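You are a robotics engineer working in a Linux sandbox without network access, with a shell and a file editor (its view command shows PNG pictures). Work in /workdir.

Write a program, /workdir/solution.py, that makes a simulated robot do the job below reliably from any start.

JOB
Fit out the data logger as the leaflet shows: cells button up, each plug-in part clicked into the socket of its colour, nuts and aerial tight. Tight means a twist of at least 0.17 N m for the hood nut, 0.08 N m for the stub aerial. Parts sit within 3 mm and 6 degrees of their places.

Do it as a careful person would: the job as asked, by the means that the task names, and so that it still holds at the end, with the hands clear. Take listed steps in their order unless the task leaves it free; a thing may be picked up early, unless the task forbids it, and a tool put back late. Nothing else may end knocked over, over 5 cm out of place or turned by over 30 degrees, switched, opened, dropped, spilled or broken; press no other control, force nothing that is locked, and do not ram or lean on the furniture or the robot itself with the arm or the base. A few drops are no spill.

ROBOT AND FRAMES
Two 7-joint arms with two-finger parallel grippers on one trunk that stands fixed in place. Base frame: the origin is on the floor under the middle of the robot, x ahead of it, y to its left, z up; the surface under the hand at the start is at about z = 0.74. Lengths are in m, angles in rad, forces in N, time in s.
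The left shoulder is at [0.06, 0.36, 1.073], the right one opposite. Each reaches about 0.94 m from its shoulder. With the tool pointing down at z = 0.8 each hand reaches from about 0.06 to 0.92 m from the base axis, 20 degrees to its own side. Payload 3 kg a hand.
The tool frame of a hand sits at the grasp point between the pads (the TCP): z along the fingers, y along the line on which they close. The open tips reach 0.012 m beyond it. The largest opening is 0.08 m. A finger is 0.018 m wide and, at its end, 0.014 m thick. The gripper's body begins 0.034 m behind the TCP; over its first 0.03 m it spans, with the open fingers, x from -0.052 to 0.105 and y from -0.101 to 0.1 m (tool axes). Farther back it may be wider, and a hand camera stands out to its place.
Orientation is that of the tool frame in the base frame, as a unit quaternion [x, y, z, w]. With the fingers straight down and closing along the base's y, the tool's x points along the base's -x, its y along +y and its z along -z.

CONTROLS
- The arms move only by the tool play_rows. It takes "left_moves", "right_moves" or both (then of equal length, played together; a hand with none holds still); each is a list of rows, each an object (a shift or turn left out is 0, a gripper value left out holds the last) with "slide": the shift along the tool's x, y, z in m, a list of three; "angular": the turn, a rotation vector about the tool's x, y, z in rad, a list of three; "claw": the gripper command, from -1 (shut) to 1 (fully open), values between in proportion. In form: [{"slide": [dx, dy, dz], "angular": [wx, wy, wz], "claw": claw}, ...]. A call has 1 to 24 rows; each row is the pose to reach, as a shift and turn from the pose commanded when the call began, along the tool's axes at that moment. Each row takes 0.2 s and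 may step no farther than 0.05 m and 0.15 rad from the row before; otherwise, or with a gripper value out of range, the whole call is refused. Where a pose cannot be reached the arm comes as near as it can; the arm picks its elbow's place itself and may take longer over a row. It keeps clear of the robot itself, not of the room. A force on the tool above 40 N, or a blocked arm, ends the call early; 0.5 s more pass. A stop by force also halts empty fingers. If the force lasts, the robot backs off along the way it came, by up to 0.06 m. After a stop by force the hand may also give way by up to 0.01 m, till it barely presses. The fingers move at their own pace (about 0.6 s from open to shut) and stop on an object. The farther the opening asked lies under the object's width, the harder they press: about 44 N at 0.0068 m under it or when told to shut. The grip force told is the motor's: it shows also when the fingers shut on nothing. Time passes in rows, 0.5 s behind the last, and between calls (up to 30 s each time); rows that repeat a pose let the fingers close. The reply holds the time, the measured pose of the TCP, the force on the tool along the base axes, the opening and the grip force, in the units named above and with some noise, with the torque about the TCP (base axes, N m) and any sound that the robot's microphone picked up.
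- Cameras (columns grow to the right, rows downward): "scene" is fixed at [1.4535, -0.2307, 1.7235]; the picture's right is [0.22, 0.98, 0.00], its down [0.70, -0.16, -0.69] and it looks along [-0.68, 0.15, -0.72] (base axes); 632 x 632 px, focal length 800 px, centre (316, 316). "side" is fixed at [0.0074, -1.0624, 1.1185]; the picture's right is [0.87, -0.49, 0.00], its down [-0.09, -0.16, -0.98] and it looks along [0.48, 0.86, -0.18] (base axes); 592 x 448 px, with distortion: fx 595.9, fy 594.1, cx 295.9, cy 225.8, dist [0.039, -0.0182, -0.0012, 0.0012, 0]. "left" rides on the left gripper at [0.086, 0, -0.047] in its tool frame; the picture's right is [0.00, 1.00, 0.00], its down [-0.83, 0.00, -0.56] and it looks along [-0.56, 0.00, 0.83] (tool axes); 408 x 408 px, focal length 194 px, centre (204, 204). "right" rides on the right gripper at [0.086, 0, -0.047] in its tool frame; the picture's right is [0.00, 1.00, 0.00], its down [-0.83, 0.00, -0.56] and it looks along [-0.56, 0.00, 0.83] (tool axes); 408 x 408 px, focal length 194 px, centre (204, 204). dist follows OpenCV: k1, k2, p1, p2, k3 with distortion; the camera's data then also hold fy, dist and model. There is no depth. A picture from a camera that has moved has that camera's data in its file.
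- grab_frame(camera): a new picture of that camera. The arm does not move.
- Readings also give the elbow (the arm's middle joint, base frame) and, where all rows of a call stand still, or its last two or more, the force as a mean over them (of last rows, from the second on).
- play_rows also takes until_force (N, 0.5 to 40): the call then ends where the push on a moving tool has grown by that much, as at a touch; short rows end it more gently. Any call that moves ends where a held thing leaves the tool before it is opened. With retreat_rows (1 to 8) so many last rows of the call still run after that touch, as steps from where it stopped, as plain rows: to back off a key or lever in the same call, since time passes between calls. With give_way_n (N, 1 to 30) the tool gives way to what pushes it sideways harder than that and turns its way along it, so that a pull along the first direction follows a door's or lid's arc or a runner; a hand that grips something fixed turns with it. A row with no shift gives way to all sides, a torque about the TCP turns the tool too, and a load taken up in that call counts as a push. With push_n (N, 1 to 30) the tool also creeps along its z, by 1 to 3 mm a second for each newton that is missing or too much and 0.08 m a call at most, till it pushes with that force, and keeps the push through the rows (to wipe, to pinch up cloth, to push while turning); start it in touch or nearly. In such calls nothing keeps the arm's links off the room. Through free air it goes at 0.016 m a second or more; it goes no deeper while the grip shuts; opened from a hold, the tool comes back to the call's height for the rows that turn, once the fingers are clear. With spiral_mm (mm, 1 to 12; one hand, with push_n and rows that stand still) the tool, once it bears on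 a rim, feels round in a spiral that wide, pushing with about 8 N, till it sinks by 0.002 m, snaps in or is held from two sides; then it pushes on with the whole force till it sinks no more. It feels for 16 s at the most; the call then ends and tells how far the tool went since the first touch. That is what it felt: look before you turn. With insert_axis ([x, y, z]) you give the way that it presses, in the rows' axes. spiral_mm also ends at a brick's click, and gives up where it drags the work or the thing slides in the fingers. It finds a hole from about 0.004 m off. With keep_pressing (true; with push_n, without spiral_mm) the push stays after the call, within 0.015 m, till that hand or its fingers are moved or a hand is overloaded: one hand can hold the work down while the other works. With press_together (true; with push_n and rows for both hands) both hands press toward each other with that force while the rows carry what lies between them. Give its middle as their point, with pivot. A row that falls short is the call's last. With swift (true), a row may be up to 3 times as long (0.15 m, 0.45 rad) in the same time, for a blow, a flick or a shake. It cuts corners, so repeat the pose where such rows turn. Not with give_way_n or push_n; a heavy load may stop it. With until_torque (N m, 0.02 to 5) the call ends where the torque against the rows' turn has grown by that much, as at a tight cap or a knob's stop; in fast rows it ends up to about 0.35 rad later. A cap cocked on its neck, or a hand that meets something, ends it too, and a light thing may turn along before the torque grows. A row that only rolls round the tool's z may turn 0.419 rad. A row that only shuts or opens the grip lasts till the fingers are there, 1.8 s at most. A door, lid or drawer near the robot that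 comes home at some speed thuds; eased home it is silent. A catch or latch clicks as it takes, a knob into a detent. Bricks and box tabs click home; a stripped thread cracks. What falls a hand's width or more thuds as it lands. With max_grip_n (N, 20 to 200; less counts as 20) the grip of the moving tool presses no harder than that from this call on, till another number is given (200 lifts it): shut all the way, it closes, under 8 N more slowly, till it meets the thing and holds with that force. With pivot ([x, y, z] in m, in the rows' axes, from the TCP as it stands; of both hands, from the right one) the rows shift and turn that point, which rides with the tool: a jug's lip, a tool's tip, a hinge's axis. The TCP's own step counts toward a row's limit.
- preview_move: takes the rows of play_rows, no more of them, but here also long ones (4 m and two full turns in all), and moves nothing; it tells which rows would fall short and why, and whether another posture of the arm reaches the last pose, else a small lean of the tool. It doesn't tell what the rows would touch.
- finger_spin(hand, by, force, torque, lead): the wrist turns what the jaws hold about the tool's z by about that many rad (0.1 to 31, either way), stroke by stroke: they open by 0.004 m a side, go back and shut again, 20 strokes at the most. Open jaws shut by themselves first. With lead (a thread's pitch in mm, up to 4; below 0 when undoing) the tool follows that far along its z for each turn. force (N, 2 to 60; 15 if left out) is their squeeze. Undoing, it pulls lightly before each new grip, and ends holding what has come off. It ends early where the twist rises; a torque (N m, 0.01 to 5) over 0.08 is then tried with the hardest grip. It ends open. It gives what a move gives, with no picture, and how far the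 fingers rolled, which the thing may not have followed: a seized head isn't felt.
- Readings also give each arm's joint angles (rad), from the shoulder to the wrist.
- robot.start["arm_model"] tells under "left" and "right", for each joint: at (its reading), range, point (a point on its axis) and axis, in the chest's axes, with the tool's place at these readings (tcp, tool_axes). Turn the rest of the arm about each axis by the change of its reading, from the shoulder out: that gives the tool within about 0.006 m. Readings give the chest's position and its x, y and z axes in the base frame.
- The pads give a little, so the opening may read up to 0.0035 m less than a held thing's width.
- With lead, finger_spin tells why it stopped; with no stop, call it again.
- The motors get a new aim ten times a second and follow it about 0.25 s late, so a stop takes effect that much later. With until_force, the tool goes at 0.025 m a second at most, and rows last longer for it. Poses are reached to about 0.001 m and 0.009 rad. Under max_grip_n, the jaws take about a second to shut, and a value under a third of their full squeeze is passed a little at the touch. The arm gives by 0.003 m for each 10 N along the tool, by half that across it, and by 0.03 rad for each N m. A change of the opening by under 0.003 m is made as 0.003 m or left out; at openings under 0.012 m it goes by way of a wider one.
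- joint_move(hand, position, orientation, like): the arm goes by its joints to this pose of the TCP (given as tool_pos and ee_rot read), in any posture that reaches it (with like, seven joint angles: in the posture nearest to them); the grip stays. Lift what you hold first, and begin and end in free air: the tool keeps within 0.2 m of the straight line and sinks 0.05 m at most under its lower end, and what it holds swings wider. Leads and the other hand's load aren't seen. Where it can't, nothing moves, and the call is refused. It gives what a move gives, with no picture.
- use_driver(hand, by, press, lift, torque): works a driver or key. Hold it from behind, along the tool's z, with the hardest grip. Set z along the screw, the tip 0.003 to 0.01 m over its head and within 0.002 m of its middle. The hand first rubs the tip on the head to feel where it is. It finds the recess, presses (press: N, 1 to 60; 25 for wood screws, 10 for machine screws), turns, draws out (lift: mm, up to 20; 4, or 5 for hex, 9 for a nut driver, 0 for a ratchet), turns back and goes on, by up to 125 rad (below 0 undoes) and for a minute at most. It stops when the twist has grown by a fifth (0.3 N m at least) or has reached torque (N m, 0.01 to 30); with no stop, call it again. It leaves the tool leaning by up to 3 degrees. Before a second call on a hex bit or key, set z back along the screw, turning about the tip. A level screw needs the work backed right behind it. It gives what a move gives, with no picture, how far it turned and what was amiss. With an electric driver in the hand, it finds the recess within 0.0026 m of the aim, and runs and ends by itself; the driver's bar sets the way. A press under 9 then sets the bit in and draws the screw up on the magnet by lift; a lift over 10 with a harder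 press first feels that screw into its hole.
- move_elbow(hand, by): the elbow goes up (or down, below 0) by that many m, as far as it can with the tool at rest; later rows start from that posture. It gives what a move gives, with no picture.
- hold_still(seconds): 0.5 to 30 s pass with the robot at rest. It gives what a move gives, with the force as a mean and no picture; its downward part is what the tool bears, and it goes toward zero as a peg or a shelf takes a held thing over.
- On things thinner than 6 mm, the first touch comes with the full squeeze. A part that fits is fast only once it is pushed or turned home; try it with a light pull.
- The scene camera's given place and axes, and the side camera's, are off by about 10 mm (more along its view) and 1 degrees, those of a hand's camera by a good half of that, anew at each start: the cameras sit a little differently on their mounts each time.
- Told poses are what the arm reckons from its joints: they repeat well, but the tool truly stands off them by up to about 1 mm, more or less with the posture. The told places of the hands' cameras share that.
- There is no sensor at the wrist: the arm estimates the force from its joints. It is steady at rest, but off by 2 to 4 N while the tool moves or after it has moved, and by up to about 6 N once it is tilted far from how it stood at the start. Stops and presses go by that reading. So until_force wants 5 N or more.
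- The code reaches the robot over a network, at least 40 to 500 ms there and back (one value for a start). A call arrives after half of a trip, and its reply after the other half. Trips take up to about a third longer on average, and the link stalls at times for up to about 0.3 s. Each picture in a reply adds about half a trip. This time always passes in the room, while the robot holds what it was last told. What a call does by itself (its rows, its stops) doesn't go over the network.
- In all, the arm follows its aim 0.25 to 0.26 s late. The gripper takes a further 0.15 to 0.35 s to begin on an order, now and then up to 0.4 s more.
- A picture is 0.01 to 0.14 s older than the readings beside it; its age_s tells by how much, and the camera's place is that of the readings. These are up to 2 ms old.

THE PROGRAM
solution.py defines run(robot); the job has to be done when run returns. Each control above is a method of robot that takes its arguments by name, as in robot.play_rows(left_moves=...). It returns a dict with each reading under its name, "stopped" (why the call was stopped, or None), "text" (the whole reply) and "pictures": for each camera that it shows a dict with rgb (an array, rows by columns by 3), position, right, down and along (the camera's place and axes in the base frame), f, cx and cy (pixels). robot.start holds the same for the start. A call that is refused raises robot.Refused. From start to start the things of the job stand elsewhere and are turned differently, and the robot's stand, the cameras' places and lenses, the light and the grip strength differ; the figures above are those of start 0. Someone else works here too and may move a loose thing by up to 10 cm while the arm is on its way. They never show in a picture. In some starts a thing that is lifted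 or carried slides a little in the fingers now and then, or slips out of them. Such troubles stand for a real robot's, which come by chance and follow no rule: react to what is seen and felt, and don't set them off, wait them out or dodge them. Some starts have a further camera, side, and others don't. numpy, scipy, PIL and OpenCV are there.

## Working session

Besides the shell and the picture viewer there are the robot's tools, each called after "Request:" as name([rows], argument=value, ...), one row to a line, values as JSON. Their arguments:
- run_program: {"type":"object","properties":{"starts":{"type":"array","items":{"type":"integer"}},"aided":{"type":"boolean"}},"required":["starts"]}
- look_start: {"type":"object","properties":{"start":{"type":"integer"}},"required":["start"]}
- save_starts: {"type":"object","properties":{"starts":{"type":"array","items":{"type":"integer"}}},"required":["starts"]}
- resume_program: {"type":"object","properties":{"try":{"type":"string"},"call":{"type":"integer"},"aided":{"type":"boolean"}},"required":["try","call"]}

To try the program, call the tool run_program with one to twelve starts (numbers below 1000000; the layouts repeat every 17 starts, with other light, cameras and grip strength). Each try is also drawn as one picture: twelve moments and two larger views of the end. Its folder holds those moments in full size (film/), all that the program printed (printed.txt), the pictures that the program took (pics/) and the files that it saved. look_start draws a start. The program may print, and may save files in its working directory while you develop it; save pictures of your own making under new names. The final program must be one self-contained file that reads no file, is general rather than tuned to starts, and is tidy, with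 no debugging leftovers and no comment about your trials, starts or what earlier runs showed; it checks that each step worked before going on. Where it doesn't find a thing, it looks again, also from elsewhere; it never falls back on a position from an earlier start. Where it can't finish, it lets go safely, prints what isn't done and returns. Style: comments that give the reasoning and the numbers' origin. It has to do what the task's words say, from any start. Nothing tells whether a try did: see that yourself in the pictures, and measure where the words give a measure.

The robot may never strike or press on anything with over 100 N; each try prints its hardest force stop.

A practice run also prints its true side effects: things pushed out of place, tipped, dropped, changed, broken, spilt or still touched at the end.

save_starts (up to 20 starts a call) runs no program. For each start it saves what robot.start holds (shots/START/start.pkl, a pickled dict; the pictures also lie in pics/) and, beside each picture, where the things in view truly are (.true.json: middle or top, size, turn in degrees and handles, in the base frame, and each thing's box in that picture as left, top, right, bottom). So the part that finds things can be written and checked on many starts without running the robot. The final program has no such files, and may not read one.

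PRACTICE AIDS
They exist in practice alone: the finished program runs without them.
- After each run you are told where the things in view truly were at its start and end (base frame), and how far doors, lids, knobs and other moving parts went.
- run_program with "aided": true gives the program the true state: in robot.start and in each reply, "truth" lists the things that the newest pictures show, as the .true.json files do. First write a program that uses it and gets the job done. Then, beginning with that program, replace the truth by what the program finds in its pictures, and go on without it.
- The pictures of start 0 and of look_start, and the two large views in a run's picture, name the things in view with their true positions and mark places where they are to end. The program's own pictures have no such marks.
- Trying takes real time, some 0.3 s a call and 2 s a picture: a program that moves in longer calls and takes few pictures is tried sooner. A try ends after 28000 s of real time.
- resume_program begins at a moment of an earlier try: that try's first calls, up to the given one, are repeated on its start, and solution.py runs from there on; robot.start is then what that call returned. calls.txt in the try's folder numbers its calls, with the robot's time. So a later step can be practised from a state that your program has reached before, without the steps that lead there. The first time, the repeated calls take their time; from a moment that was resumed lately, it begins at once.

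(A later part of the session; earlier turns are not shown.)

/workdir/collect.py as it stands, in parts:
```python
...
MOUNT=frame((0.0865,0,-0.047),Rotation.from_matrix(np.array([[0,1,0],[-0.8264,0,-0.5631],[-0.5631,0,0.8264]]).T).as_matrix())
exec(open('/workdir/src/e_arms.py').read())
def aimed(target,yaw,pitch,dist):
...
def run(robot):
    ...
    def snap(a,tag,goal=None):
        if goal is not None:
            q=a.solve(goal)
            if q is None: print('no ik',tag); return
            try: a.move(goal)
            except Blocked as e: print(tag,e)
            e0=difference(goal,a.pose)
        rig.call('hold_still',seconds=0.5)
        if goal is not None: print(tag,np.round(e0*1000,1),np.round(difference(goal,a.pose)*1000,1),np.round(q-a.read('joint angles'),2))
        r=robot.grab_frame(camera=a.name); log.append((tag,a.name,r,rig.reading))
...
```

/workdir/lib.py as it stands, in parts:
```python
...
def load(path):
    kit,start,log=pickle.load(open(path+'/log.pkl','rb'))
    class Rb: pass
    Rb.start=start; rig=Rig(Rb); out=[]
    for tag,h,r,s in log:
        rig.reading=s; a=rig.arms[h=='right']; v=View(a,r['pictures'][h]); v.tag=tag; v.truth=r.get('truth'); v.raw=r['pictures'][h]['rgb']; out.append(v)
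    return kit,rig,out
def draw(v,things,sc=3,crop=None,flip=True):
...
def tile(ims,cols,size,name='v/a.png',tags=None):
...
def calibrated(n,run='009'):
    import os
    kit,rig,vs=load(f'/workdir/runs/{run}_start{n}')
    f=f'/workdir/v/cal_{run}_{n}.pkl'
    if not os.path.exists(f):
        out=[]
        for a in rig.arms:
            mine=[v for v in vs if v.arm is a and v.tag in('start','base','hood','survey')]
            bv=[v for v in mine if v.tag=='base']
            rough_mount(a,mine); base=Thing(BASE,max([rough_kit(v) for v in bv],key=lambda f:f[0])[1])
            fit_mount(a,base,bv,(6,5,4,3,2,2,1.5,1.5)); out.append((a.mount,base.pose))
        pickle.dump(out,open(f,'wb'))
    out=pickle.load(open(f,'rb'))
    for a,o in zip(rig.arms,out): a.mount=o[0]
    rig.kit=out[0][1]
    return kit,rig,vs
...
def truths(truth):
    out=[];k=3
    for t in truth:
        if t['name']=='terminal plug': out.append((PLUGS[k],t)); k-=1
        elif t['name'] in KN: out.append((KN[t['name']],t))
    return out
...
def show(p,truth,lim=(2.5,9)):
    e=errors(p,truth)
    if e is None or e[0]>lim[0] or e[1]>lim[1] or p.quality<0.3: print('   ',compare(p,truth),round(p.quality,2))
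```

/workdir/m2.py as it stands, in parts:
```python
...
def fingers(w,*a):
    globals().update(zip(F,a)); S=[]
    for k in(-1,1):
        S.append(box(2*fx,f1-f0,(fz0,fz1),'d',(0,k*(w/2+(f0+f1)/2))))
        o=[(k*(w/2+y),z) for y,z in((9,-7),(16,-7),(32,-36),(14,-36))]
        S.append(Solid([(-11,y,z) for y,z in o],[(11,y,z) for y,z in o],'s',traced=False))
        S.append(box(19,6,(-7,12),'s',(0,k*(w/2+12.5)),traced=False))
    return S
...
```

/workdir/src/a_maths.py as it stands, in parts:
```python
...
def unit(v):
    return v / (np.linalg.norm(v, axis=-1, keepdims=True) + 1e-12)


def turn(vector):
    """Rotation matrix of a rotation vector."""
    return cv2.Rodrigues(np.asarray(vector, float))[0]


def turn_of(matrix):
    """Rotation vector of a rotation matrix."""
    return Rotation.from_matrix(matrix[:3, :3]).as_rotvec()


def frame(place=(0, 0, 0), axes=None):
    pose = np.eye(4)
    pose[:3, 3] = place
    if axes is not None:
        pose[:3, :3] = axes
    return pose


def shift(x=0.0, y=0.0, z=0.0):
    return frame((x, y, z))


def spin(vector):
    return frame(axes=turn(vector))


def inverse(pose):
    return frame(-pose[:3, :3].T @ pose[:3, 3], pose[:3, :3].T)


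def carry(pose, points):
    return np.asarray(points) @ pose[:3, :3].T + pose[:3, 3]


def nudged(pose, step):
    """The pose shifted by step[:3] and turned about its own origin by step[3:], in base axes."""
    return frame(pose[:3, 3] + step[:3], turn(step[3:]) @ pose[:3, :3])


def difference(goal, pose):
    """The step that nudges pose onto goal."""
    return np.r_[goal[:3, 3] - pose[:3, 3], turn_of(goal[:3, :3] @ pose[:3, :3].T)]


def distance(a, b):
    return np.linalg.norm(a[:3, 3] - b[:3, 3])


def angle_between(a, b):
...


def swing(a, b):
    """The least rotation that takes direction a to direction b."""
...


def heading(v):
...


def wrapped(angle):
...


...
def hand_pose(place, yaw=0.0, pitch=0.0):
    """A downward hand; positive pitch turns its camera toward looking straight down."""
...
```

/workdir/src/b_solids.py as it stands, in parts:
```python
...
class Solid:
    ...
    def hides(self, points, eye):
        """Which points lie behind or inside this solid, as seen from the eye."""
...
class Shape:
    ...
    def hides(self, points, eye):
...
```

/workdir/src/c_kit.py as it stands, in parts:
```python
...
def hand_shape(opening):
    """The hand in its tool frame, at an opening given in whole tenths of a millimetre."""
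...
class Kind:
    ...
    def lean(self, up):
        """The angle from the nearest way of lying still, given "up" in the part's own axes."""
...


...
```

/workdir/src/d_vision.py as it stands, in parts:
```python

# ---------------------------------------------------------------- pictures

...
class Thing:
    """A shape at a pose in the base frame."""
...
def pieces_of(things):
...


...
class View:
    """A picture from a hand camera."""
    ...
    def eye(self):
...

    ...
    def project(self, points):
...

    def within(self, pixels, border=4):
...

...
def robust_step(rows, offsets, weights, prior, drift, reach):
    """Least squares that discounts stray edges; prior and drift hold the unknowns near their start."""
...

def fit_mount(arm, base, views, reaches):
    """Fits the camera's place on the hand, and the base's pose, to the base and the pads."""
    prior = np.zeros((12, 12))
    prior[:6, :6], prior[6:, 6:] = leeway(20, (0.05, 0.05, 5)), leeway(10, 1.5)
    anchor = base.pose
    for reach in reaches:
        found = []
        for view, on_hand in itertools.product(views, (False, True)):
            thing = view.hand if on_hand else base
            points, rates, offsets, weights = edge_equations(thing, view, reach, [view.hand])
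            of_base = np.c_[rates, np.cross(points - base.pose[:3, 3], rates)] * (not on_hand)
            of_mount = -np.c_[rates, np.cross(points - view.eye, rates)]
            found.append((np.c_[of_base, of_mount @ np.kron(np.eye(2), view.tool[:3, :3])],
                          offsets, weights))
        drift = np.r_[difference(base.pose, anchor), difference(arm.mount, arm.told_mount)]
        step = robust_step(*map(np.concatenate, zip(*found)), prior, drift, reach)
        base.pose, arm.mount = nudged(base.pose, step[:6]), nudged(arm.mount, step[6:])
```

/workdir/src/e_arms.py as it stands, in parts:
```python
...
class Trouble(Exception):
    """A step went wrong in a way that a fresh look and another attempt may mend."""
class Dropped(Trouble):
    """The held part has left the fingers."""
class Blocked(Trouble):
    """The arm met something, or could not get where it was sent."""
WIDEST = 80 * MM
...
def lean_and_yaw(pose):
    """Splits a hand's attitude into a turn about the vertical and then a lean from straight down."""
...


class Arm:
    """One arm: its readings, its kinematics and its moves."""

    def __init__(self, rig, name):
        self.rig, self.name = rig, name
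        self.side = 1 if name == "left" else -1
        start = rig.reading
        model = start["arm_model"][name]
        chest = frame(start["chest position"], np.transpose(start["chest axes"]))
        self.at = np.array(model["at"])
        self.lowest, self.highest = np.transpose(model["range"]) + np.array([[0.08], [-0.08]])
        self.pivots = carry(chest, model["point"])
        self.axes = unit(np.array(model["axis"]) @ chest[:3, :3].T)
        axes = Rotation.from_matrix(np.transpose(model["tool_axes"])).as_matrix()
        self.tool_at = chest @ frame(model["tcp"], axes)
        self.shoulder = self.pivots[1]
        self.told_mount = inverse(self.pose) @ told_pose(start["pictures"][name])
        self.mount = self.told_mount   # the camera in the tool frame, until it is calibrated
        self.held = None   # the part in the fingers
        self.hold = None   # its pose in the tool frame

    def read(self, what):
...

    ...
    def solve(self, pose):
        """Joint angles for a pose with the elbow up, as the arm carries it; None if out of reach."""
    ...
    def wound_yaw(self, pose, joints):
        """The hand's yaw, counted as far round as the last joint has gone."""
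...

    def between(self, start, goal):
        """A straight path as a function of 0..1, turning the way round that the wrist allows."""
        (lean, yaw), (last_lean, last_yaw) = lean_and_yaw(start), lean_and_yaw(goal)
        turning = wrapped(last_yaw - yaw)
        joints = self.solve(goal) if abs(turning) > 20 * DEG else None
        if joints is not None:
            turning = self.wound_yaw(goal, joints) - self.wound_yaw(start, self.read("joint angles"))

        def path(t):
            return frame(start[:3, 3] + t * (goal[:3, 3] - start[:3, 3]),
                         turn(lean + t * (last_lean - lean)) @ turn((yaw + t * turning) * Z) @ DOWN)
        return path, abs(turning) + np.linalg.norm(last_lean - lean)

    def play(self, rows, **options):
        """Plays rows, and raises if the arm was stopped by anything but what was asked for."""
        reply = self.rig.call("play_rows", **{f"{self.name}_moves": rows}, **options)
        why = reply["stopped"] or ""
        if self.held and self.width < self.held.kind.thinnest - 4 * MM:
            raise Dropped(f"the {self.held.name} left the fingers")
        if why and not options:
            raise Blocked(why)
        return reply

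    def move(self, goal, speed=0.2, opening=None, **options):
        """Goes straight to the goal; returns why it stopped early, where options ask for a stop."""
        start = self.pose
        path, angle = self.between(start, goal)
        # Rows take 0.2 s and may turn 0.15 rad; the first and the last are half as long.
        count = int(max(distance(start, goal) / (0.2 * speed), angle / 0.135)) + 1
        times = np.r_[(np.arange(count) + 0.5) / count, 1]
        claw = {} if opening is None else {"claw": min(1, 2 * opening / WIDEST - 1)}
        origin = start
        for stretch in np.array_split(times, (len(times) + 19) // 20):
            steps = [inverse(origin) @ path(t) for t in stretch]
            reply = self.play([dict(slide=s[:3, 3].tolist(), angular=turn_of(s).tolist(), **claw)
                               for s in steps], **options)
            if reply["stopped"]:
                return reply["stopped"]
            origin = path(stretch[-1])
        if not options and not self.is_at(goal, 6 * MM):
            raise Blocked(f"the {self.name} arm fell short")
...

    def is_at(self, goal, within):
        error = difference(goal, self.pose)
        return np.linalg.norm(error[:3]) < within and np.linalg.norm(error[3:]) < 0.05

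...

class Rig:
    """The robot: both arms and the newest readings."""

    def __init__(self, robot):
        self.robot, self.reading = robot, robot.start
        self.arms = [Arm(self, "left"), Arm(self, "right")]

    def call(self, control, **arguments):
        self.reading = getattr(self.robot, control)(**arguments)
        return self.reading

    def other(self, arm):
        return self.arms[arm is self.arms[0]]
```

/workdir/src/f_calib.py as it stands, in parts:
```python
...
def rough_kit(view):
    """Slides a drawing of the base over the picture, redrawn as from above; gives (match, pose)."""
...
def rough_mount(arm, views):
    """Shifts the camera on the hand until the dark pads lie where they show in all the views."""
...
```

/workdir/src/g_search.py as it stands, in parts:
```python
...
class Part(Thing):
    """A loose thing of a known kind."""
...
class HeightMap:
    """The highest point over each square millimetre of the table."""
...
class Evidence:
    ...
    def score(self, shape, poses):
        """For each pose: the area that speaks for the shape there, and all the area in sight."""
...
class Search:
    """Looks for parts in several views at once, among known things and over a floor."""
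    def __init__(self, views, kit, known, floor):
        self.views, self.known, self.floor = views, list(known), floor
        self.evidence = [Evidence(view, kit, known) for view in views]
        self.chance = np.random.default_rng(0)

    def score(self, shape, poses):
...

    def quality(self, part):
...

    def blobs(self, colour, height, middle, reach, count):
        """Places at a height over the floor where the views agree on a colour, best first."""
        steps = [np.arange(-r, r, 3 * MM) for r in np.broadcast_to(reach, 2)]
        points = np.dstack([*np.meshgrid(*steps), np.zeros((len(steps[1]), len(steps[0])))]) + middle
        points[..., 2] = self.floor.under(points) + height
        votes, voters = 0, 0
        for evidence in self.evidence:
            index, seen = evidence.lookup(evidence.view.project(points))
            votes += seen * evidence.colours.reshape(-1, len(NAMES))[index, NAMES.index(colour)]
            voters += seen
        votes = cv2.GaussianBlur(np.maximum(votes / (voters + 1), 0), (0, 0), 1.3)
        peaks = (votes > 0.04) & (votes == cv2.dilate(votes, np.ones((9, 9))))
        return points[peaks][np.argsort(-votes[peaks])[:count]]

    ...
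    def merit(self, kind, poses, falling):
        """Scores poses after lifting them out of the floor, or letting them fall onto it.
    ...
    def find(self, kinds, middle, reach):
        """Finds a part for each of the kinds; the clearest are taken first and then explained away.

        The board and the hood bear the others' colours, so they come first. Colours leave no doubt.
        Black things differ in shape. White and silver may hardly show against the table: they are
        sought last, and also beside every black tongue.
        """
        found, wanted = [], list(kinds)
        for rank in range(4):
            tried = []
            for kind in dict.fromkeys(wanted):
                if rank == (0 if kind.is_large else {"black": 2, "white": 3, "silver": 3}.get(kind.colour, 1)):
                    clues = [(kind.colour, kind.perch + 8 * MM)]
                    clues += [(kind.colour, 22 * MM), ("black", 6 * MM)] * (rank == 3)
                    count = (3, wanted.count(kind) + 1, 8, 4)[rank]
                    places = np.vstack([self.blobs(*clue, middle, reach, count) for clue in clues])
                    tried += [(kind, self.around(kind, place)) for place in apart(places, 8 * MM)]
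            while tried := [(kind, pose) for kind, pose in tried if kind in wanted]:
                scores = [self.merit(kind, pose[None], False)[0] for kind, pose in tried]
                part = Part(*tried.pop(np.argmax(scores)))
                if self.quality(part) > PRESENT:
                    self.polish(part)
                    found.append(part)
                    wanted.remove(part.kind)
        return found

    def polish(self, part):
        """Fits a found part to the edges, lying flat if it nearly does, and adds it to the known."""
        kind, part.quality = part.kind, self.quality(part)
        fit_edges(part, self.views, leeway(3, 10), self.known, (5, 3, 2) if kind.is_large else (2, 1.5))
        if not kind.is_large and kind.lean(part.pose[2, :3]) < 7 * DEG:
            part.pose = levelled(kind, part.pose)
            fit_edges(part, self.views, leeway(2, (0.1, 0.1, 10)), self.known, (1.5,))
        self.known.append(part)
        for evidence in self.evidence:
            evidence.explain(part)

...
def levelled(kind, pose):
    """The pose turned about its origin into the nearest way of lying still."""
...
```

```bash
cd /workdir; cat > src/h_plans.py <<'E'


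# ---------------------------------------------------------------- planning grasps

MARGINS = np.array([1.5, 3, 5, 10]) * MM
# What a plan is charged for clearing none, one, ... or all of the margins.
CROWDING = (np.inf, 3, 1, 0.3, 0)
EXCHANGE = np.array([0.42, 0.0, 0.87])   # between the shoulders, where both wrists move freely


@lru_cache(maxsize=None)
def hand_points(opening):
    """Points over the front and sides of the hand, at an opening in whole millimetres."""
    solids = hand_shape(10 * opening).solids + HAND_BACK.solids
    skin = [row[:3] for solid in solids
            for row in solid.skin(3 * MM if solid.radius < 20 * MM else 8 * MM) if row[5] > -0.5]
    return np.vstack([skin, *(solid.corners for solid in solids)])


def hand_at(pose, opening):
    return carry(pose, hand_points(round(opening / MM)))


class Room:
    """Where a hand may go: everything on the table, grown by each of MARGINS.

    Hands come and go straight up and down, so a pose that is clear has a clear way to it.
    """

    def __init__(self, kit, things):
        pieces = pieces_of(things) + [carry(kit, ASIDE.corners)]
        self.maps = [HeightMap(kit, pieces, margin) for margin in MARGINS]

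    def crowding(self, points):
        cleared = itertools.takewhile(lambda heights: heights.air(points) > 1 * MM, self.maps)
        return CROWDING[len(list(cleared))]

    def lift(self, points):
        """How far the points have to rise to be well clear; below 0 if they are."""
        return 8 * MM - self.maps[-1].air(points)


def awkwardness(arm, pose):
    """What a pose costs an arm: turning its wrist far, and reaching into the other's side."""
    across = -arm.side * pose[1, 3]
    joints = arm.solve(pose) if across < 0.27 else None
    if joints is None:
        return np.inf
    return 0.15 * abs(joints[6] + 0.4) + 6 * max(0, across - 0.05) + max(0, 1.1 - joints[3])


class Grasp:
    """A way to take hold of a part; hold is the part's pose in the tool frame afterwards."""

    def __init__(self, part, pose, width, opening, hold, cost):
        self.part, self.pose, self.hold, self.cost = part, pose, hold, cost
        self.width, self.opening = width, opening


def closings(part, widths):
    """The part's axes that pads can close along, if it were turned so; with the width there."""
    pose, kind = part.pose, part.kind
    if not kind.is_round:
        spins = [pose]
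    elif abs(pose[2, 2]) > 0.95:
        spins = [pose @ spin(angle * Z) for angle in np.arange(0, 180, 15) * DEG]
    else:
        spins = [frame(pose[:3, 3], np.transpose([level := unit(np.cross(Z, pose[:3, 2])),
                                                  np.cross(pose[:3, 2], level), pose[:3, 2]]))]
    for spun, index, sign in itertools.product(spins, range(3), (1, -1)):
        if widths[index] and abs(spun[2, index]) < 0.72:
            yield spun, sign * spun[:3, index], widths[index]


def grasps(part, role, room):
    """The grasps in a role that the room leaves free, cheapest first."""
    kind, found = part.kind, []
    if role == "fit" and part.pose[2, 2] < np.cos(10 * DEG):
        return found
    # Leaning gives reach and room. The camera keeps the hand from leaning far to its side, and a
    # lean across the jaws turns the part with it, which only the board may need.
    pitches = (0, 15, -15, 30, -25, 40) if role != "fit" or kind is BOARD else (0,)
    rolls = (0, 5, -5, 10, -10) if kind is BOARD else (0,)
    # How far beyond the TCP the part lies: best in the pads' groove, but the tips must clear the floor.
    depths = {0: 0, 1.5: 0.5} if kind is BOARD else {0: 0} if role == "fit" or kind.is_large else {
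        3: 0, 5.5: 0.1, 7.4: 0.3, 9: 2}
    sideways = (0, 4, -4) if role == "move" and not kind.is_large else (0,)
    for point, widths in kind.holds[role]:
        for (pose, closing, width), pitch, roll in itertools.product(closings(part, widths), pitches, rolls):
            axes = (turn((heading(closing) - 90 * DEG) * Z) @ turn(pitch * DEG * Y)
                    @ turn(roll * DEG * X) @ DOWN)
            # The pads square the part up as they close.
            squared = axes.T @ swing(closing, axes[:, 1]) @ pose[:3, :3]
            axis, best = squared[:, 2], None
            if role == "give" and axis[2] < -0.3:
                continue
            # A hand that closes on the foot must pass the wider body above it.
            widest = width + 4 * MM * (role == "give" and not kind.is_round)
            for (depth, charge), aside, play in itertools.product(depths.items(), sideways, (9, 5)):
                cost = (charge + abs(pitch) / 30 + abs(roll) / 5 + abs(aside) / 8 + 0.7 * (play < 9)
                        + 8 * abs(point[1]) + 0.5 * (width == widths[2]))
                if best is not None and cost >= best.cost:
                    continue
                at = np.array([aside, 0, depth]) * MM
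                if role == "give":
                    at += axis * (FINGER_HALF * abs(axis[0]) + FINGER_REACH * max(axis[2], 0) - at @ axis)
                hand, opening = frame(carry(pose, point) - axes @ at, axes), widest + play * MM
                cost += room.crowding(hand_at(hand, opening)) if opening <= WIDEST else np.inf
                if cost < (best.cost if best else np.inf):
                    best = Grasp(part, hand, width, opening, frame(at - squared @ point, squared), cost)
            found += [best] * (best is not None)
    return sorted(found, key=lambda grasp: grasp.cost)


def clears_part(grasp):
    """Whether the open hand stays off the very part that it is to take."""
    points = hand_at(inverse(grasp.part.pose) @ grasp.pose, grasp.opening)
    return grasp.part.shape.gap(points).min() > 0.7 * MM


def seatings(kind, seat):
    """The poses in which a part sits rightly in its seat."""
    step = 15 if kind.is_round else 360 if kind is BOARD else 180
    return [seat @ spin(angle * DEG * Z) for angle in range(0, 360, step)]


def placing(arm, kind, hold, width, seat, room):
    """The cheapest way for a hand with this hold to seat its part: (cost, the part's pose)."""
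    options = [(room.crowding(hand_at(pose @ inverse(hold), width + 6 * MM)), pose)
               for pose in seatings(kind, seat)]
    options = [(cost + awkwardness(arm, pose @ inverse(hold)), pose) for cost, pose in options if cost < np.inf]
    return min(options, key=lambda option: option[0], default=(np.inf, None))


def hands_gap(giver_opening, relative, taker_opening):
    """The least gap between the hands while the taker comes in along its fingers."""
    points = np.vstack([hand_at(relative @ shift(z=-back * MM), taker_opening) for back in (0, 12, 30)])
    points = points[np.linalg.norm(points, axis=1) < 0.17]
    return min(hand_shape(10 * round(giver_opening / MM)).gap(points).min(), HAND_BACK.gap(points).min())


class Handover:
    """Where the giver offers a part, and the grasp with which the taker takes it there."""

    def __init__(self, offer, grasp):
        self.offer, self.grasp = offer, grasp


def handover(giver, kind, hold, width, seat, room):
    """Plans how a part held by its foot passes to the other hand; None if it can't."""
    taker, best = giver.rig.other(giver), None
    point, widths = kind.holds["fit"][0]
    firm = widths.max()
    for angle in np.arange(0, 360, 90 if kind.is_round else 180) * DEG:
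        taken = inverse(frame(point, turn(angle * Z) @ DOWN))
        relative = hold @ inverse(taken)
        gap = hands_gap(width, relative, firm + 12 * MM)
        if gap < 2.5 * MM:
            continue
        cost = 1 + max(0, 6 - gap / MM) / 4 + placing(taker, kind, taken, firm, seat, room)[0]
        # The hands point toward each other along y, and as far downward as they can.
        level = swing(Z - relative[:3, 2], -giver.side * Y)
        options = [turn(roll * Y) @ level for roll in np.arange(0, 360, 15) * DEG]
        for axes in sorted(options, key=lambda axes: axes[2] @ (Z + relative[:3, 2] - 0.1 * X))[:8]:
            offer = frame(EXCHANGE, axes)
            points = np.vstack([hand_at(offer, width), hand_at(offer @ relative, firm)])
            offer[2, 3] += max(0, room.lift(points) + 10 * MM)
            total = cost + awkwardness(giver, offer) + awkwardness(taker, offer @ relative)
            if total < (best.grasp.cost if best else np.inf):
                best = Handover(offer, Grasp(None, offer @ relative, firm, firm + 12 * MM, taken, total))
                break
    return best


class Plan:
    """Which arm takes a part, how, and what for: to "fit" it, to "give" it or to "move" it."""

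    def __init__(self, arm, grasp, role, cost):
        self.arm, self.grasp, self.role, self.cost = arm, grasp, role, cost


def best_plan(arms, part, roles, room, seat=None, room_at_seat=None):
    """The cheapest plan for a part; roles maps each that may be used to what is charged for it."""
    best, kind = None, part.kind
    for role, charge in roles.items():
        sequels = {}
        for grasp, arm in itertools.product(grasps(part, role, room), arms):
            cost = charge + grasp.cost
            if best and cost >= best.cost:
                break
            cost += awkwardness(arm, grasp.pose)
            if cost >= (best.cost if best else np.inf) or not clears_part(grasp):
                continue
            key = arm, np.round(grasp.hold[:3] / (0.05, 0.05, 0.05, 4 * MM)).astype(int).tobytes()
            if key not in sequels and role != "move":
                task = arm, kind, grasp.hold, grasp.width, seat, room_at_seat or room
                passing = handover(*task) if role == "give" else None
                sequels[key] = placing(*task)[0] if role == "fit" else passing.grasp.cost if passing else np.inf
            cost += sequels.get(key, 0)
            if cost < (best.cost if best else np.inf):
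                best = Plan(arm, grasp, role, cost)
    return best


def parking(arm, part, kit, room):
    """Where to put the held part down: in front of the mat, clear of the rest, in both arms' reach."""
    kind, hold = part.kind, arm.hold
    attitude = levelled(kind, frame(axes=(hand_pose((0, 0, 0), *arm.slant) @ hold)[:3, :3]))
    ring = [35 * MM * turn(angle * Z) @ X for angle in np.arange(0, 360, 45) * DEG] + [np.zeros(3)]
    # The board keeps its way round. A lying part is best taken again with its head to the front left.
    lead, wish = (X, 0) if abs(attitude[2, 2]) > 0.7 else (Z, 45 * DEG)
    first = wish - heading(attitude[:3, :3] @ lead)
    spots = [np.array([kit[0, 3] - back, y, 0]) for back in (0.19, 0.24, 0.29) for y in np.arange(-0.18, 0.23, 0.03)]
    for spot, more in itertools.product(sorted(spots, key=lambda s: np.hypot(s[0] - 0.46, s[1] - 0.05)),
                                        (0, 30, -30, 60, -60, 90, -90, 135, -135, 180)):
        pose = frame(spot) @ spin((first + more * DEG) * Z) @ attitude
        pose[2, 3] += kit[2, 3] - MAT_THICKNESS - carry(pose, kind.shape.corners)[:, 2].min()
        around = carry(pose, kind.shape.bulk) + np.array(ring)[:, None]
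        hand = pose @ inverse(hold)
        if (room.maps[0].air(around.reshape(-1, 3)) > -1 * MM and awkwardness(arm, hand) < np.inf
                and room.crowding(hand_at(shift(z=3 * MM) @ hand, arm.width + 10 * MM)) < 1):
            return pose
    raise Trouble(f"there is no free place for the {part.name}")
E
cat > src/i_job.py <<'E'


# ---------------------------------------------------------------- the job

class Step:
    """One part to fit: its seat in its host's frame (mm), and how far above that it first may touch."""

    def __init__(self, kind, host, place, entry, yaw=0, name=None):
        self.kind, self.host, self.entry, self.name = kind, host, entry * MM, name or kind.name
        self.seat = frame(np.array(place) * MM, turn(yaw * DEG * Z))


# In the leaflet's order. The base's floor is 8 mm high, its rails 20 mm, the hood's top 73 mm.
STEPS = ([Step(CELL, None, (*at, 34), 14, name=f"cell {i + 1}") for i, at in enumerate(CUPS)]
         + [Step(CANISTER, None, (*RING, 26), 11), Step(BOARD, None, (-32, 0, 20), 6)]
         + [Step(kind, BOARD, (SOCKET_X, SOCKETS[kind.colour][0],
                               SOCKET_TOP - TONGUE - kind.shape.corners[:, 2].min() / MM), TONGUE, 90)
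            for kind in PLUGS + MODULES]
         + [Step(HOOD, None, (0, 0, 8), 15)]
         + [Step(NUT, None, (*at, 83.5), 12, name=f"nut {i + 1}") for i, at in enumerate(STUDS)]
         + [Step(AERIAL, HOOD, (0, 0, 82.4 + 33), 10)])
# The twist to reach in N m: half as much again as asked for, since the wrist only estimates it.
TWISTS = {NUT: 0.25, AERIAL: 0.12}


class Workshop:
    """What the robot knows of the table, and how it looks and moves there."""

    def __init__(self, robot):
        self.rig = Rig(robot)
        self.arms = self.rig.arms
        self.base = None
        self.loose, self.fitted = [], []

    @property
    def kit(self):
        return self.base.pose

    def things(self, without=()):
        """Everything that stands on the table."""
        fixed = [Thing(shape, self.kit) for shape in (HOLDERS, RACK, LEAFLET)]
        return [thing for thing in [self.base, *fixed, *self.fitted, *self.loose] if thing not in without]

    def room(self, without=()):
        return Room(self.kit, self.things(without))

    def search(self, views, sought=(), also=()):
        known = self.things(sought)
        floors = [carry(self.kit, solid.corners) for solid in BASE.solids[:1] + RACK.solids]
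        floors += [part.pieces()[0] for part in known if isinstance(part, Part) and part.kind.is_large]
        return Search(views, self.kit, known + list(also), HeightMap(self.kit, floors))

    # ------------------------------------------------------------ moving

    def travel(self, arm, goal, opening=None):
        """Goes up, across and down to the goal, high enough to clear everything on the way."""
        other = self.rig.other(arm)
        nearest = max(other.side * arm.pose[1, 3], other.side * goal[1, 3])
        if not other.held and other.side * other.pose[1, 3] < min(nearest + 0.36, 0.45):
            self.rest(other)
        self.carry_over(arm, goal, opening)

    def carry_over(self, arm, goal, opening=None):
        start, room = arm.pose, self.room()
        points = hand_at(np.eye(4), max(arm.width, opening or 0))
        if arm.held:
            points = np.vstack([points, carry(arm.hold, arm.held.shape.bulk)])
        path, _ = arm.between(start, goal)
        poses = [path(t) for t in np.linspace(0, 1, 30)]
        lifts = [room.lift(carry(pose, points)) for pose in poses]
        # Each end rises as far as the whole way needs, but no higher than its highest point.
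        top = max(pose[2, 3] + lift for pose, lift in zip(poses, lifts))
        corners = [shift(z=max(0, min(max(lifts), top - end[2, 3]))) @ end for end in (start, goal)]
        if max(lifts) > 0 and any(end[2, 3] + max(lifts) > top for end in (start, goal)):
            corners = [shift(z=max(0, top - end[2, 3])) @ end for end in (start, goal)]
        arm.move(*corners, goal, opening=opening)

    def rest(self, arm):
        self.carry_over(arm, hand_pose((0.34, 0.47 * arm.side, 0.98)), None if arm.held else WIDEST)

    # ------------------------------------------------------------ looking

    def look(self, arm):
        self.rig.call("hold_still", seconds=0.5)   # the arm is still settling when a move returns
        return View(arm, self.rig.robot.grab_frame(camera=arm.name)["pictures"][arm.name])

    def view_of(self, arm, target, eye, yaw=None):
        """Looks at the target from the eye, or from nearer the shoulder where that can't be."""
        room = self.room()
        yaws = np.arange(-180, 180, 30) * DEG if yaw is None else [yaw]
        now = lean_and_yaw(arm.pose)[1]
        for retreat in np.arange(0, 0.3, 0.03):
            options = []
            for turned, pitch in itertools.product(yaws, np.array([30, 15, 0, -15, -30]) * DEG):
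                pose = hand_pose((0, 0, 0), turned, pitch)
                pose[:3, 3] = eye + retreat * unit(arm.shoulder - eye) - (pose @ arm.mount)[:3, 3]
                x, y, depth = carry(inverse(pose @ arm.mount), target)
                # The fingers fill the picture from 0.3 of the focal length below its middle.
                if abs(x) < 0.65 * depth and -0.7 * depth < y < 0.12 * depth:
                    cost = np.hypot(x, y + 0.2 * depth) / depth + abs(pitch) + abs(wrapped(turned - now))
                    options.append((cost, pose))
            for _, pose in sorted(options, key=lambda option: option[0]):
                if room.lift(hand_at(pose, WIDEST)) < -8 * MM and awkwardness(arm, pose) < np.inf:
                    self.travel(arm, pose, WIDEST)
                    return [self.look(arm)]
        return []

    def find_base(self):
        """Finds the base roughly: from where the hands are, or else from above other places."""
        for place in (None, (0.55, 0.1), (0.55, 0.3), (0.4, 0.0), (0.65, 0.2)):
            for arm in self.arms:
                if place:
                    arm.move(hand_pose((place[0], arm.side * (place[1] + 0.15), 1.07), pitch=10 * DEG))
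                match, pose = rough_kit(self.look(arm))
                if match > 0.35:   # the base gives 0.4 to 0.7, other things 0.25 at most
                    self.base = Thing(BASE, pose)
                    return
        raise Trouble("the logger's base is nowhere to be seen")

    def calibrate(self, arm):
        """Finds how the camera truly sits on the hand, from views of the base with the wrist turned."""
        for height in (0.22, 0.25, 0.28):
            views = []
            for yaw in (-100, -50, 0, 50)[::arm.side] if arm.side > 0 else (100, 50, 0, -50):
                yaw, middle = yaw * DEG, self.base.place
                views += self.view_of(arm, middle, middle + height * Z - 0.07 * turn(yaw * Z) @ X, yaw)
            if len(views) >= 3:
                rough_mount(arm, views)
                match, pose = max(map(rough_kit, views), key=lambda found: found[0])
                base = Thing(BASE, pose)
                if match > 0.35 and fit_mount(arm, base, views) < 0.6:
                    self.base = base
                    return views
        raise Trouble(f"the {arm.name} camera can't be calibrated")

    def tour(self, arm, stops, jitter=0.0):
        """Views of places given in the kit's frame."""
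        targets = [carry(self.kit, (x + jitter, y + jitter, 0)) for x, y in stops]
        return [view for target in targets
                for view in self.view_of(arm, target, target + (-0.08 + 2 * jitter, 0, 0.23))]

    def survey(self, kinds, views=()):
        """Finds all the loose parts anew; looks farther round, and from elsewhere, for missing ones."""
        left, right = self.arms
        views = list(views)
        for jitter in (0, 0.04, -0.04):
            views += self.tour(left, [(0.05, 0.3), (-0.05, 0.24), (0.1, 0.03), (-0.17, 0.05)], jitter)
            views += self.tour(right, [(-0.13, -0.18), (0.02, -0.18), (0.17, -0.2), (0.17, -0.36),
                                       (0.02, -0.37), (-0.13, -0.37)], jitter)
            if jitter:
                views += self.tour(right, [(-0.27, -0.4), (-0.27, -0.18), (0, -0.04)], jitter)
                views += self.tour(left, [(0, 0.1), (-0.27, 0.1), (-0.22, 0.3)], jitter)
            self.loose = self.search(views, self.loose).find(kinds, carry(self.kit, (0, -0.05, 0)), (0.39, 0.48))
            if len(self.loose) == len(kinds):
                return
            views = views[-10:]

    def inspect(self, part):
        """Takes a close look at a part and its neighbours; tells whether it is still there."""
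        arm = self.arms[int(part.place[1] < 0)]
        scale = 1.6 if part.kind.is_large else 1
        target = carry(part.pose, part.kind.sign.middle)
        views = [view for offset in ((-0.06, 0.06, 0.125), (0.03, 0, 0.135), (-0.06, -0.06, 0.125))
                 for view in self.view_of(arm, target, target + scale * np.array(offset))]
        near = [part] + [other for other in self.loose if other is not part and not other.kind.is_large
                         and distance(other.pose, part.pose) < 70 * MM]
        search = self.search(views, near)
        found = search.find([other.kind for other in near], target, 90 * MM)
        for other in near:
            same = [new for new in found if new.kind is other.kind]
            new = min(same, key=lambda new: distance(new.pose, other.pose), default=None)
            if new is None and other is part:
                return None
            if new is not None:
                found.remove(new)
                other.pose, other.quality = new.pose, new.quality
        return views
E
python - <<'E'
s=open('/workdir/src/e_arms.py').read()
a=s.index('    def between(self'); b=s.index('    def is_at')
s=s[:a]+'''    def between(self, start, goal):
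        """A straight path as a function of 0..1, turning the way round that the wrist allows."""
        (lean, yaw), (last_lean, last_yaw) = lean_and_yaw(start), lean_and_yaw(goal)
        turning = wrapped(last_yaw - yaw)
        joints = self.solve(goal) if abs(turning) > 5 * DEG else None
        if joints is not None:
            turning = self.wound_yaw(goal, joints) - self.wound_yaw(start, self.read("joint angles"))

        def path(t):
            return frame(start[:3, 3] + t * (goal[:3, 3] - start[:3, 3]),
                         turn(lean + t * (last_lean - lean)) @ turn((yaw + t * turning) * Z) @ DOWN)
        return path, abs(turning) + np.linalg.norm(last_lean - lean)

    def play(self, rows, **options):
        """Plays rows, and raises if the arm was stopped by anything but what was asked for."""
        reply = self.rig.call("play_rows", **{f"{self.name}_moves": rows}, **options)
        why = reply["stopped"] or ""
        if self.held and self.width < self.held_width - 3 * MM:
            raise Dropped(f"the {self.held.name} left the fingers")
        if why and not options:
            raise Blocked(why)
        return reply

    def move(self, *goals, speed=0.2, opening=None, **options):
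        """Goes straight from goal to goal; returns why it stopped, where options ask for a stop."""
        poses = [self.pose]
        for goal in goals:
            if goal is goals[-1] or not is_near(goal, poses[-1], 1 * MM):
                path, angle = self.between(poses[-1], goal)
                # Rows take 0.2 s and may turn 0.15 rad; a leg's first and last are half as long.
                count = int(max(distance(poses[-1], goal) / (0.2 * speed), angle / 0.135)) + 1
                poses += [path(t) for t in np.r_[(np.arange(count) + 0.5) / count, 1]]
        claw = {} if opening is None else {"claw": claw_for(opening)}
        for first in range(0, len(poses) - 1, 24):
            steps = [inverse(poses[first]) @ pose for pose in poses[first + 1:first + 25]]
            reply = self.play([dict(slide=step[:3, 3].tolist(), angular=turn_of(step).tolist(), **claw)
                               for step in steps], **options)
            if reply["stopped"]:
                return reply["stopped"]
        if not options and not is_near(goals[-1], self.pose, 6 * MM):
            raise Blocked(f"the {self.name} arm fell short")
        return None

    def open(self, opening):
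        self.held = None
        self.play([{"claw": claw_for(opening)}])

    def shut(self):
        # A limit above the full squeeze takes nothing from it, but the jaws meet the part gently.
        self.play([{"claw": -1}], max_grip_n=80)

    def take(self, part, hold):
        self.held, self.hold, self.held_width = part, hold, self.width


'''+s[s.index('class Rig:'):]
s=s.replace('''class Arm:''','''def claw_for(opening):
    return min(1, 2 * opening / WIDEST - 1)


def is_near(goal, pose, within):
    error = difference(goal, pose)
    return np.linalg.norm(error[:3]) < within and np.linalg.norm(error[3:]) < within / 0.12


class Arm:''')
s=s.replace('''        self.held = None   # the part in the fingers
        self.hold = None   # its pose in the tool frame
''','''        self.light = None   # the bare table's tones in its camera
        # The part in the fingers, its pose in the tool frame and the opening when it was taken.
        self.held = self.hold = self.held_width = None
''')
open('/workdir/src/e_arms.py','w').write(s)
s=open('/workdir/src/d_vision.py').read()
s=s.replace('''def fit_mount(arm, base, views, reaches):
    """Fits the camera's place on the hand, and the base's pose, to the base and the pads."""''','''def fit_mount(arm, base, views):
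    """Fits the camera's place on the hand, and the base's pose, to the base and the pads.

    Gives how many pixels the edges are typically off afterwards.
    """''')
s=s.replace('''    anchor = base.pose
    for reach in reaches:''','''    anchor = base.pose
    for reach in (6, 5, 4, 3, 2, 2, 1.5, 1.5):''')
s=s.replace('''        step = robust_step(*map(np.concatenate, zip(*found)), prior, drift, reach)
        base.pose, arm.mount = nudged(base.pose, step[:6]), nudged(arm.mount, step[6:])
''','''        rows, offsets, weights = map(np.concatenate, zip(*found))
        step = robust_step(rows, offsets, weights, prior, drift, reach)
        base.pose, arm.mount = nudged(base.pose, step[:6]), nudged(arm.mount, step[6:])
    return np.average(abs(offsets), weights=weights)
''')
open('/workdir/src/d_vision.py','w').write(s)
s=open('/workdir/lib.py').read().replace("fit_mount(a,base,bv,(6,5,4,3,2,2,1.5,1.5))","print(fit_mount(a,base,bv))")
open('/workdir/lib.py','w').write(s)
E
rm v/cal_*; cat > t7.py <<'E'
from lib import *
ALL=[s.kind for s in STEPS]
ims=[]
for n in map(int,sys.argv[1:]):
    kit,rig,vs=calibrated(n); truth=rig.robot.start['truth']
    sv=[v for v in vs if v.tag in('survey','hood','base')]
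    W=Workshop(rig.robot); W.base=Thing(BASE,rig.kit)
    t0=time.time()
    S=W.search(sv); t1=time.time()
    found=S.find(ALL,carry(rig.kit,[0,-0.05,0]),(0.39,0.48))
    print(n,'time',round(t1-t0,1),round(time.time()-t1,1),len(found))
    for p in found:
        if p.kind.is_large: print('   ',p.name,(p.place-kit)*1000,heading(p.pose[:,0])/DEG,angle_between(p.pose[:3,2],Z)/DEG,p.quality)
        else: show(p,truth)
    ims.append(draw(sv[4],found,2))
    pickle.dump([(ALL.index(p.kind),p.pose) for p in found],open(f'v/found{n}.pkl','wb'))
tile(ims,3,540)
E
python t7.py 2 4 7 9 11 14
```

```text
0.417916749049094
0.3868003382698678
2 time 1.7 21.9 17
    circuit board [146.44   0.58  12.95] 0.04795667304660114 1.6643955786057203 0.49855961376760904
    hood [ 40.07 237.48   1.15] -84.7882939161472 0.17372940545993942 0.5971777628135472Traceback (most recent call last):
  File "/workdir/t7.py", line 14, in <module>
    else: show(p,truth)
          ~~~~^^^^^^^^^
  File "/workdir/lib.py", line 70, in show
    e=errors(p,truth)
  File "/workdir/lib.py", line 65, in errors
    mid=carry(p.pose,[0,0,(p.kind.top+p.kind.bottom)/2])
                           ^^^^^^^^^^
AttributeError: 'Kind' object has no attribute 'top'
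```

```bash
cd /workdir; sed -i 's/mid=carry(p.pose,\[0,0,(p.kind.top+p.kind.bottom)\/2\])/mid=carry(p.pose,p.shape.middle)/' lib.py; python t7.py 2 4 7 9 11 14 | cut -c1-110
```

```text
2 time 1.7 22.4 17
    circuit board [146.44   0.58  12.95] 0.04795667304660114 1.6643955786057203 0.49855961376760904
    hood [ 40.07 237.48   1.15] -84.7882939161472 0.17372940545993942 0.5971777628135472
    aerial   [ 768.66 -198.69  759.23] tilt 96 0.39
0.38447602247857254
0.3802063478777325
4 time 1.7 24.8 17
    circuit board [146.3    0.26  12.9 ] 0.3431935451263422 2.9761320634453705 0.5124360385460525
    hood [ 92.47 304.44  -0.42] 87.91086105608875 4.171536714477575 0.5646291276918027
    aerial   [ 651.93 -261.91  759.9 ] tilt 96 0.47
    white pl [ 0.79 -0.6   0.15] tilt 0/0 dyaw 0 0.29
0.35609941573100923
0.37686774469288087
7 time 1.6 22.9 16
    hood [ 35.12 265.92   0.76] -89.75206159986006 0.28047623055265714 0.6129206662497998
    blue plu [180.35 252.19   5.86] tilt 0/90 dyaw -68 0.36
    aerial   [ 701.32 -382.9   759.6 ] tilt 96 0.4
0.4167416525335928
0.36844790497491003
9 time 1.5 22.2 17
    circuit board [147.31   0.22  12.09] 0.19909721291436364 1.6369545007055084 0.5227462688842538
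    hood [ 28.97 325.19   0.71] 91.16967874100342 0.24359670134725678 0.602135193035152
    aerial   [ 626.33 -292.8   758.94] tilt 96 0.44
0.3852853209021364
0.411566140776897
11 time 1.6 20.0 17
    circuit board [147.16  -0.58  11.86] -0.3239843261594784 2.3575738631426626 0.5116465425187521
    hood [ 64.11 298.96   1.03] 86.80242934661601 0.18092201278646416 0.6101554464108992
    aerial   [ 704.26 -190.49  782.91] tilt 0 0.46
    radio mo [ 56.53 802.95  -5.81] tilt 90/79 dyaw 3 0.37
0.4223347804021401
0.4246213219984201
14 time 1.5 23.1 17
    circuit board [146.22   0.44  13.03] 0.08533123355683311 0.9631315037063963 0.5027609725551948
    hood [ 34.81 265.09   1.45] -89.96928911454536 0.15025203349517663 0.5773785703421669
    desiccan [-92.88 747.78 -10.48] tilt 132/0 dyaw -29 0.36
    aerial   [ 771.9  -223.44  759.97] tilt 96 0.31
```

```bash
cd /workdir; python - <<'E'
s=open('src/g_search.py').read()
s=s.replace('''    def blobs(self, colour, height, middle, reach, count):
        """Places at a height over the floor where the views agree on a colour, best first."""''','''    def blobs(self, kind, colour, height, middle, reach, count):
        """Places at a height over the floor where the views agree on a colour, best first."""''')
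s=s.replace("votes = cv2.GaussianBlur(np.maximum(votes / (voters + 1), 0), (0, 0), 1.3)","""votes = np.maximum(votes / (voters + 1), 0)
        if kind is not HOOD:
            votes[ASIDE.gap(carry(inverse(self.kit), points * (1, 1, 0) + self.kit[2, 3] * Z)) < 60 * MM] = 0
        votes = cv2.GaussianBlur(votes, (0, 0), 12 if kind is BOARD else 1.3)""")
s=s.replace("ASIDE.gap(carry(inverse(self.kit), points * (1, 1, 0) + self.kit[2, 3] * Z)) < 60 * MM","ASIDE.gap(carry(inverse(self.kit), points)) < 60 * MM")
s=s.replace("self.blobs(*clue,","self.blobs(kind, *clue,")
s=s.replace("self.views, self.known, self.floor = views, list(known), floor","self.views, self.kit, self.known, self.floor = views, kit, list(known), floor")
s=s.replace("if not kind.is_large and kind.lean(part.pose[2, :3]) < 7 * DEG:","if kind.lean(part.pose[2, :3]) < (2 if kind is HOOD else 7) * DEG:")
open('src/g_search.py','w').write(s)
E
python t7.py 7 11 14 | cut -c1-110
```

```text
7 time 1.7 25.6 17
    circuit board [147.64   0.85  11.96] 0.11312861708389968 0.1329150480099174 0.5007547265884783
    hood [ 35.16 265.7    0.76] -89.73967692947853 0.045607337844882655 0.6033953613657391
    aerial   [ 701.35 -382.91  759.55] tilt 96 0.41
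11 time 1.7 20.4 17
    circuit board [147.21  -0.57  11.88] -0.277674487343272 0.18064487877736607 0.5132485083979673
    hood [ 64.11 298.83   1.03] 86.79647872566053 0.055512312225238426 0.6168125310209243
    aerial   [ 704.26 -190.49  782.92] tilt 0 0.46
    radio mo [374.21  56.01   2.66] tilt 50/79 dyaw 41 0.25
14 time 1.6 25.0 17
    circuit board [146.29   0.44  12.99] 0.08848039597591882 0.17580194019693754 0.4945103975153052
    hood [ 34.82 265.01   1.4 ] -89.96821084914819 0.07102879476041542 0.5873893590255626
    aerial   [ 771.87 -223.36  760.02] tilt 96 0.31
```

```bash
cd /workdir; cat > t8.py <<'E'
from lib import *
ALL=[s.kind for s in STEPS]
n=11
kit,rig,vs=calibrated(n); truth=rig.robot.start['truth']
sv=[v for v in vs if v.tag in('survey','hood','base')]
W=Workshop(rig.robot); W.base=Thing(BASE,rig.kit)
found=[Part(ALL[i],p) for i,p in pickle.load(open(f'v/found{n}.pkl','rb'))]
K=MODULES[0]; bad=[p for p in found if p.kind is K][0]
W.loose=[p for p in found if p.kind is not K and p.kind is not PLUGS[1]]
S=W.search(sv)
t=[t for k,t in truths(truth) if k is K][0]; c=np.array(t['centre']); print(c,bad.place)
good=Part(K,S.around(K,c))
for p in (good,bad): print(p.place,S.merit(K,p.pose[None].copy(),False)*1e6,S.score(K.sign,p.pose[None]).T*1e6,S.quality(p))
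for clue in (('silver',.008),('silver',.022),('black',.006)): print(clue,(S.blobs(K,*clue,carry(rig.kit,[0,-0.05,0]),(0.39,0.48),6)-c)[:,:2].ravel()*1000)
ims=[]
for p in(good,bad):
    ok=[v for v in sv if v.within(v.project(p.place),10) and not v.hand.hides(p.place[None],v.eye)[0]][-5:]
    ims+=[draw(v,[p],3,(p.place,0.05)) for v in ok]+[np.zeros((9,9,3),np.uint8)]*(5-len(ok))
tile(ims,5,300)
E
python t8.py
```

```text
[ 0.63 -0.28  0.75] [ 1.   -0.22  0.76]
[ 0.63 -0.28  0.75] [840.11] [[ 954.67 4973.52]] 0.190040665614354
[ 1.   -0.22  0.76] [144.89] [[ 174.69 1022.63]] 0.16286280556880328
('silver', 0.008) [   9.26   -7.33  -83.74  184.67  183.26   16.67  219.26  124.67  -23.74    1.67  342.26 -163.33]
('silver', 0.022) [ 354.26  -61.33  207.26  124.67  357.26   61.67    9.26    1.67   -8.74    1.67  318.26 -124.33]
('black', 0.006) [ 366.26 -163.33  369.26 -163.33  366.26 -160.33  369.26 -160.33  366.26 -157.33  369.26 -157.33]
```

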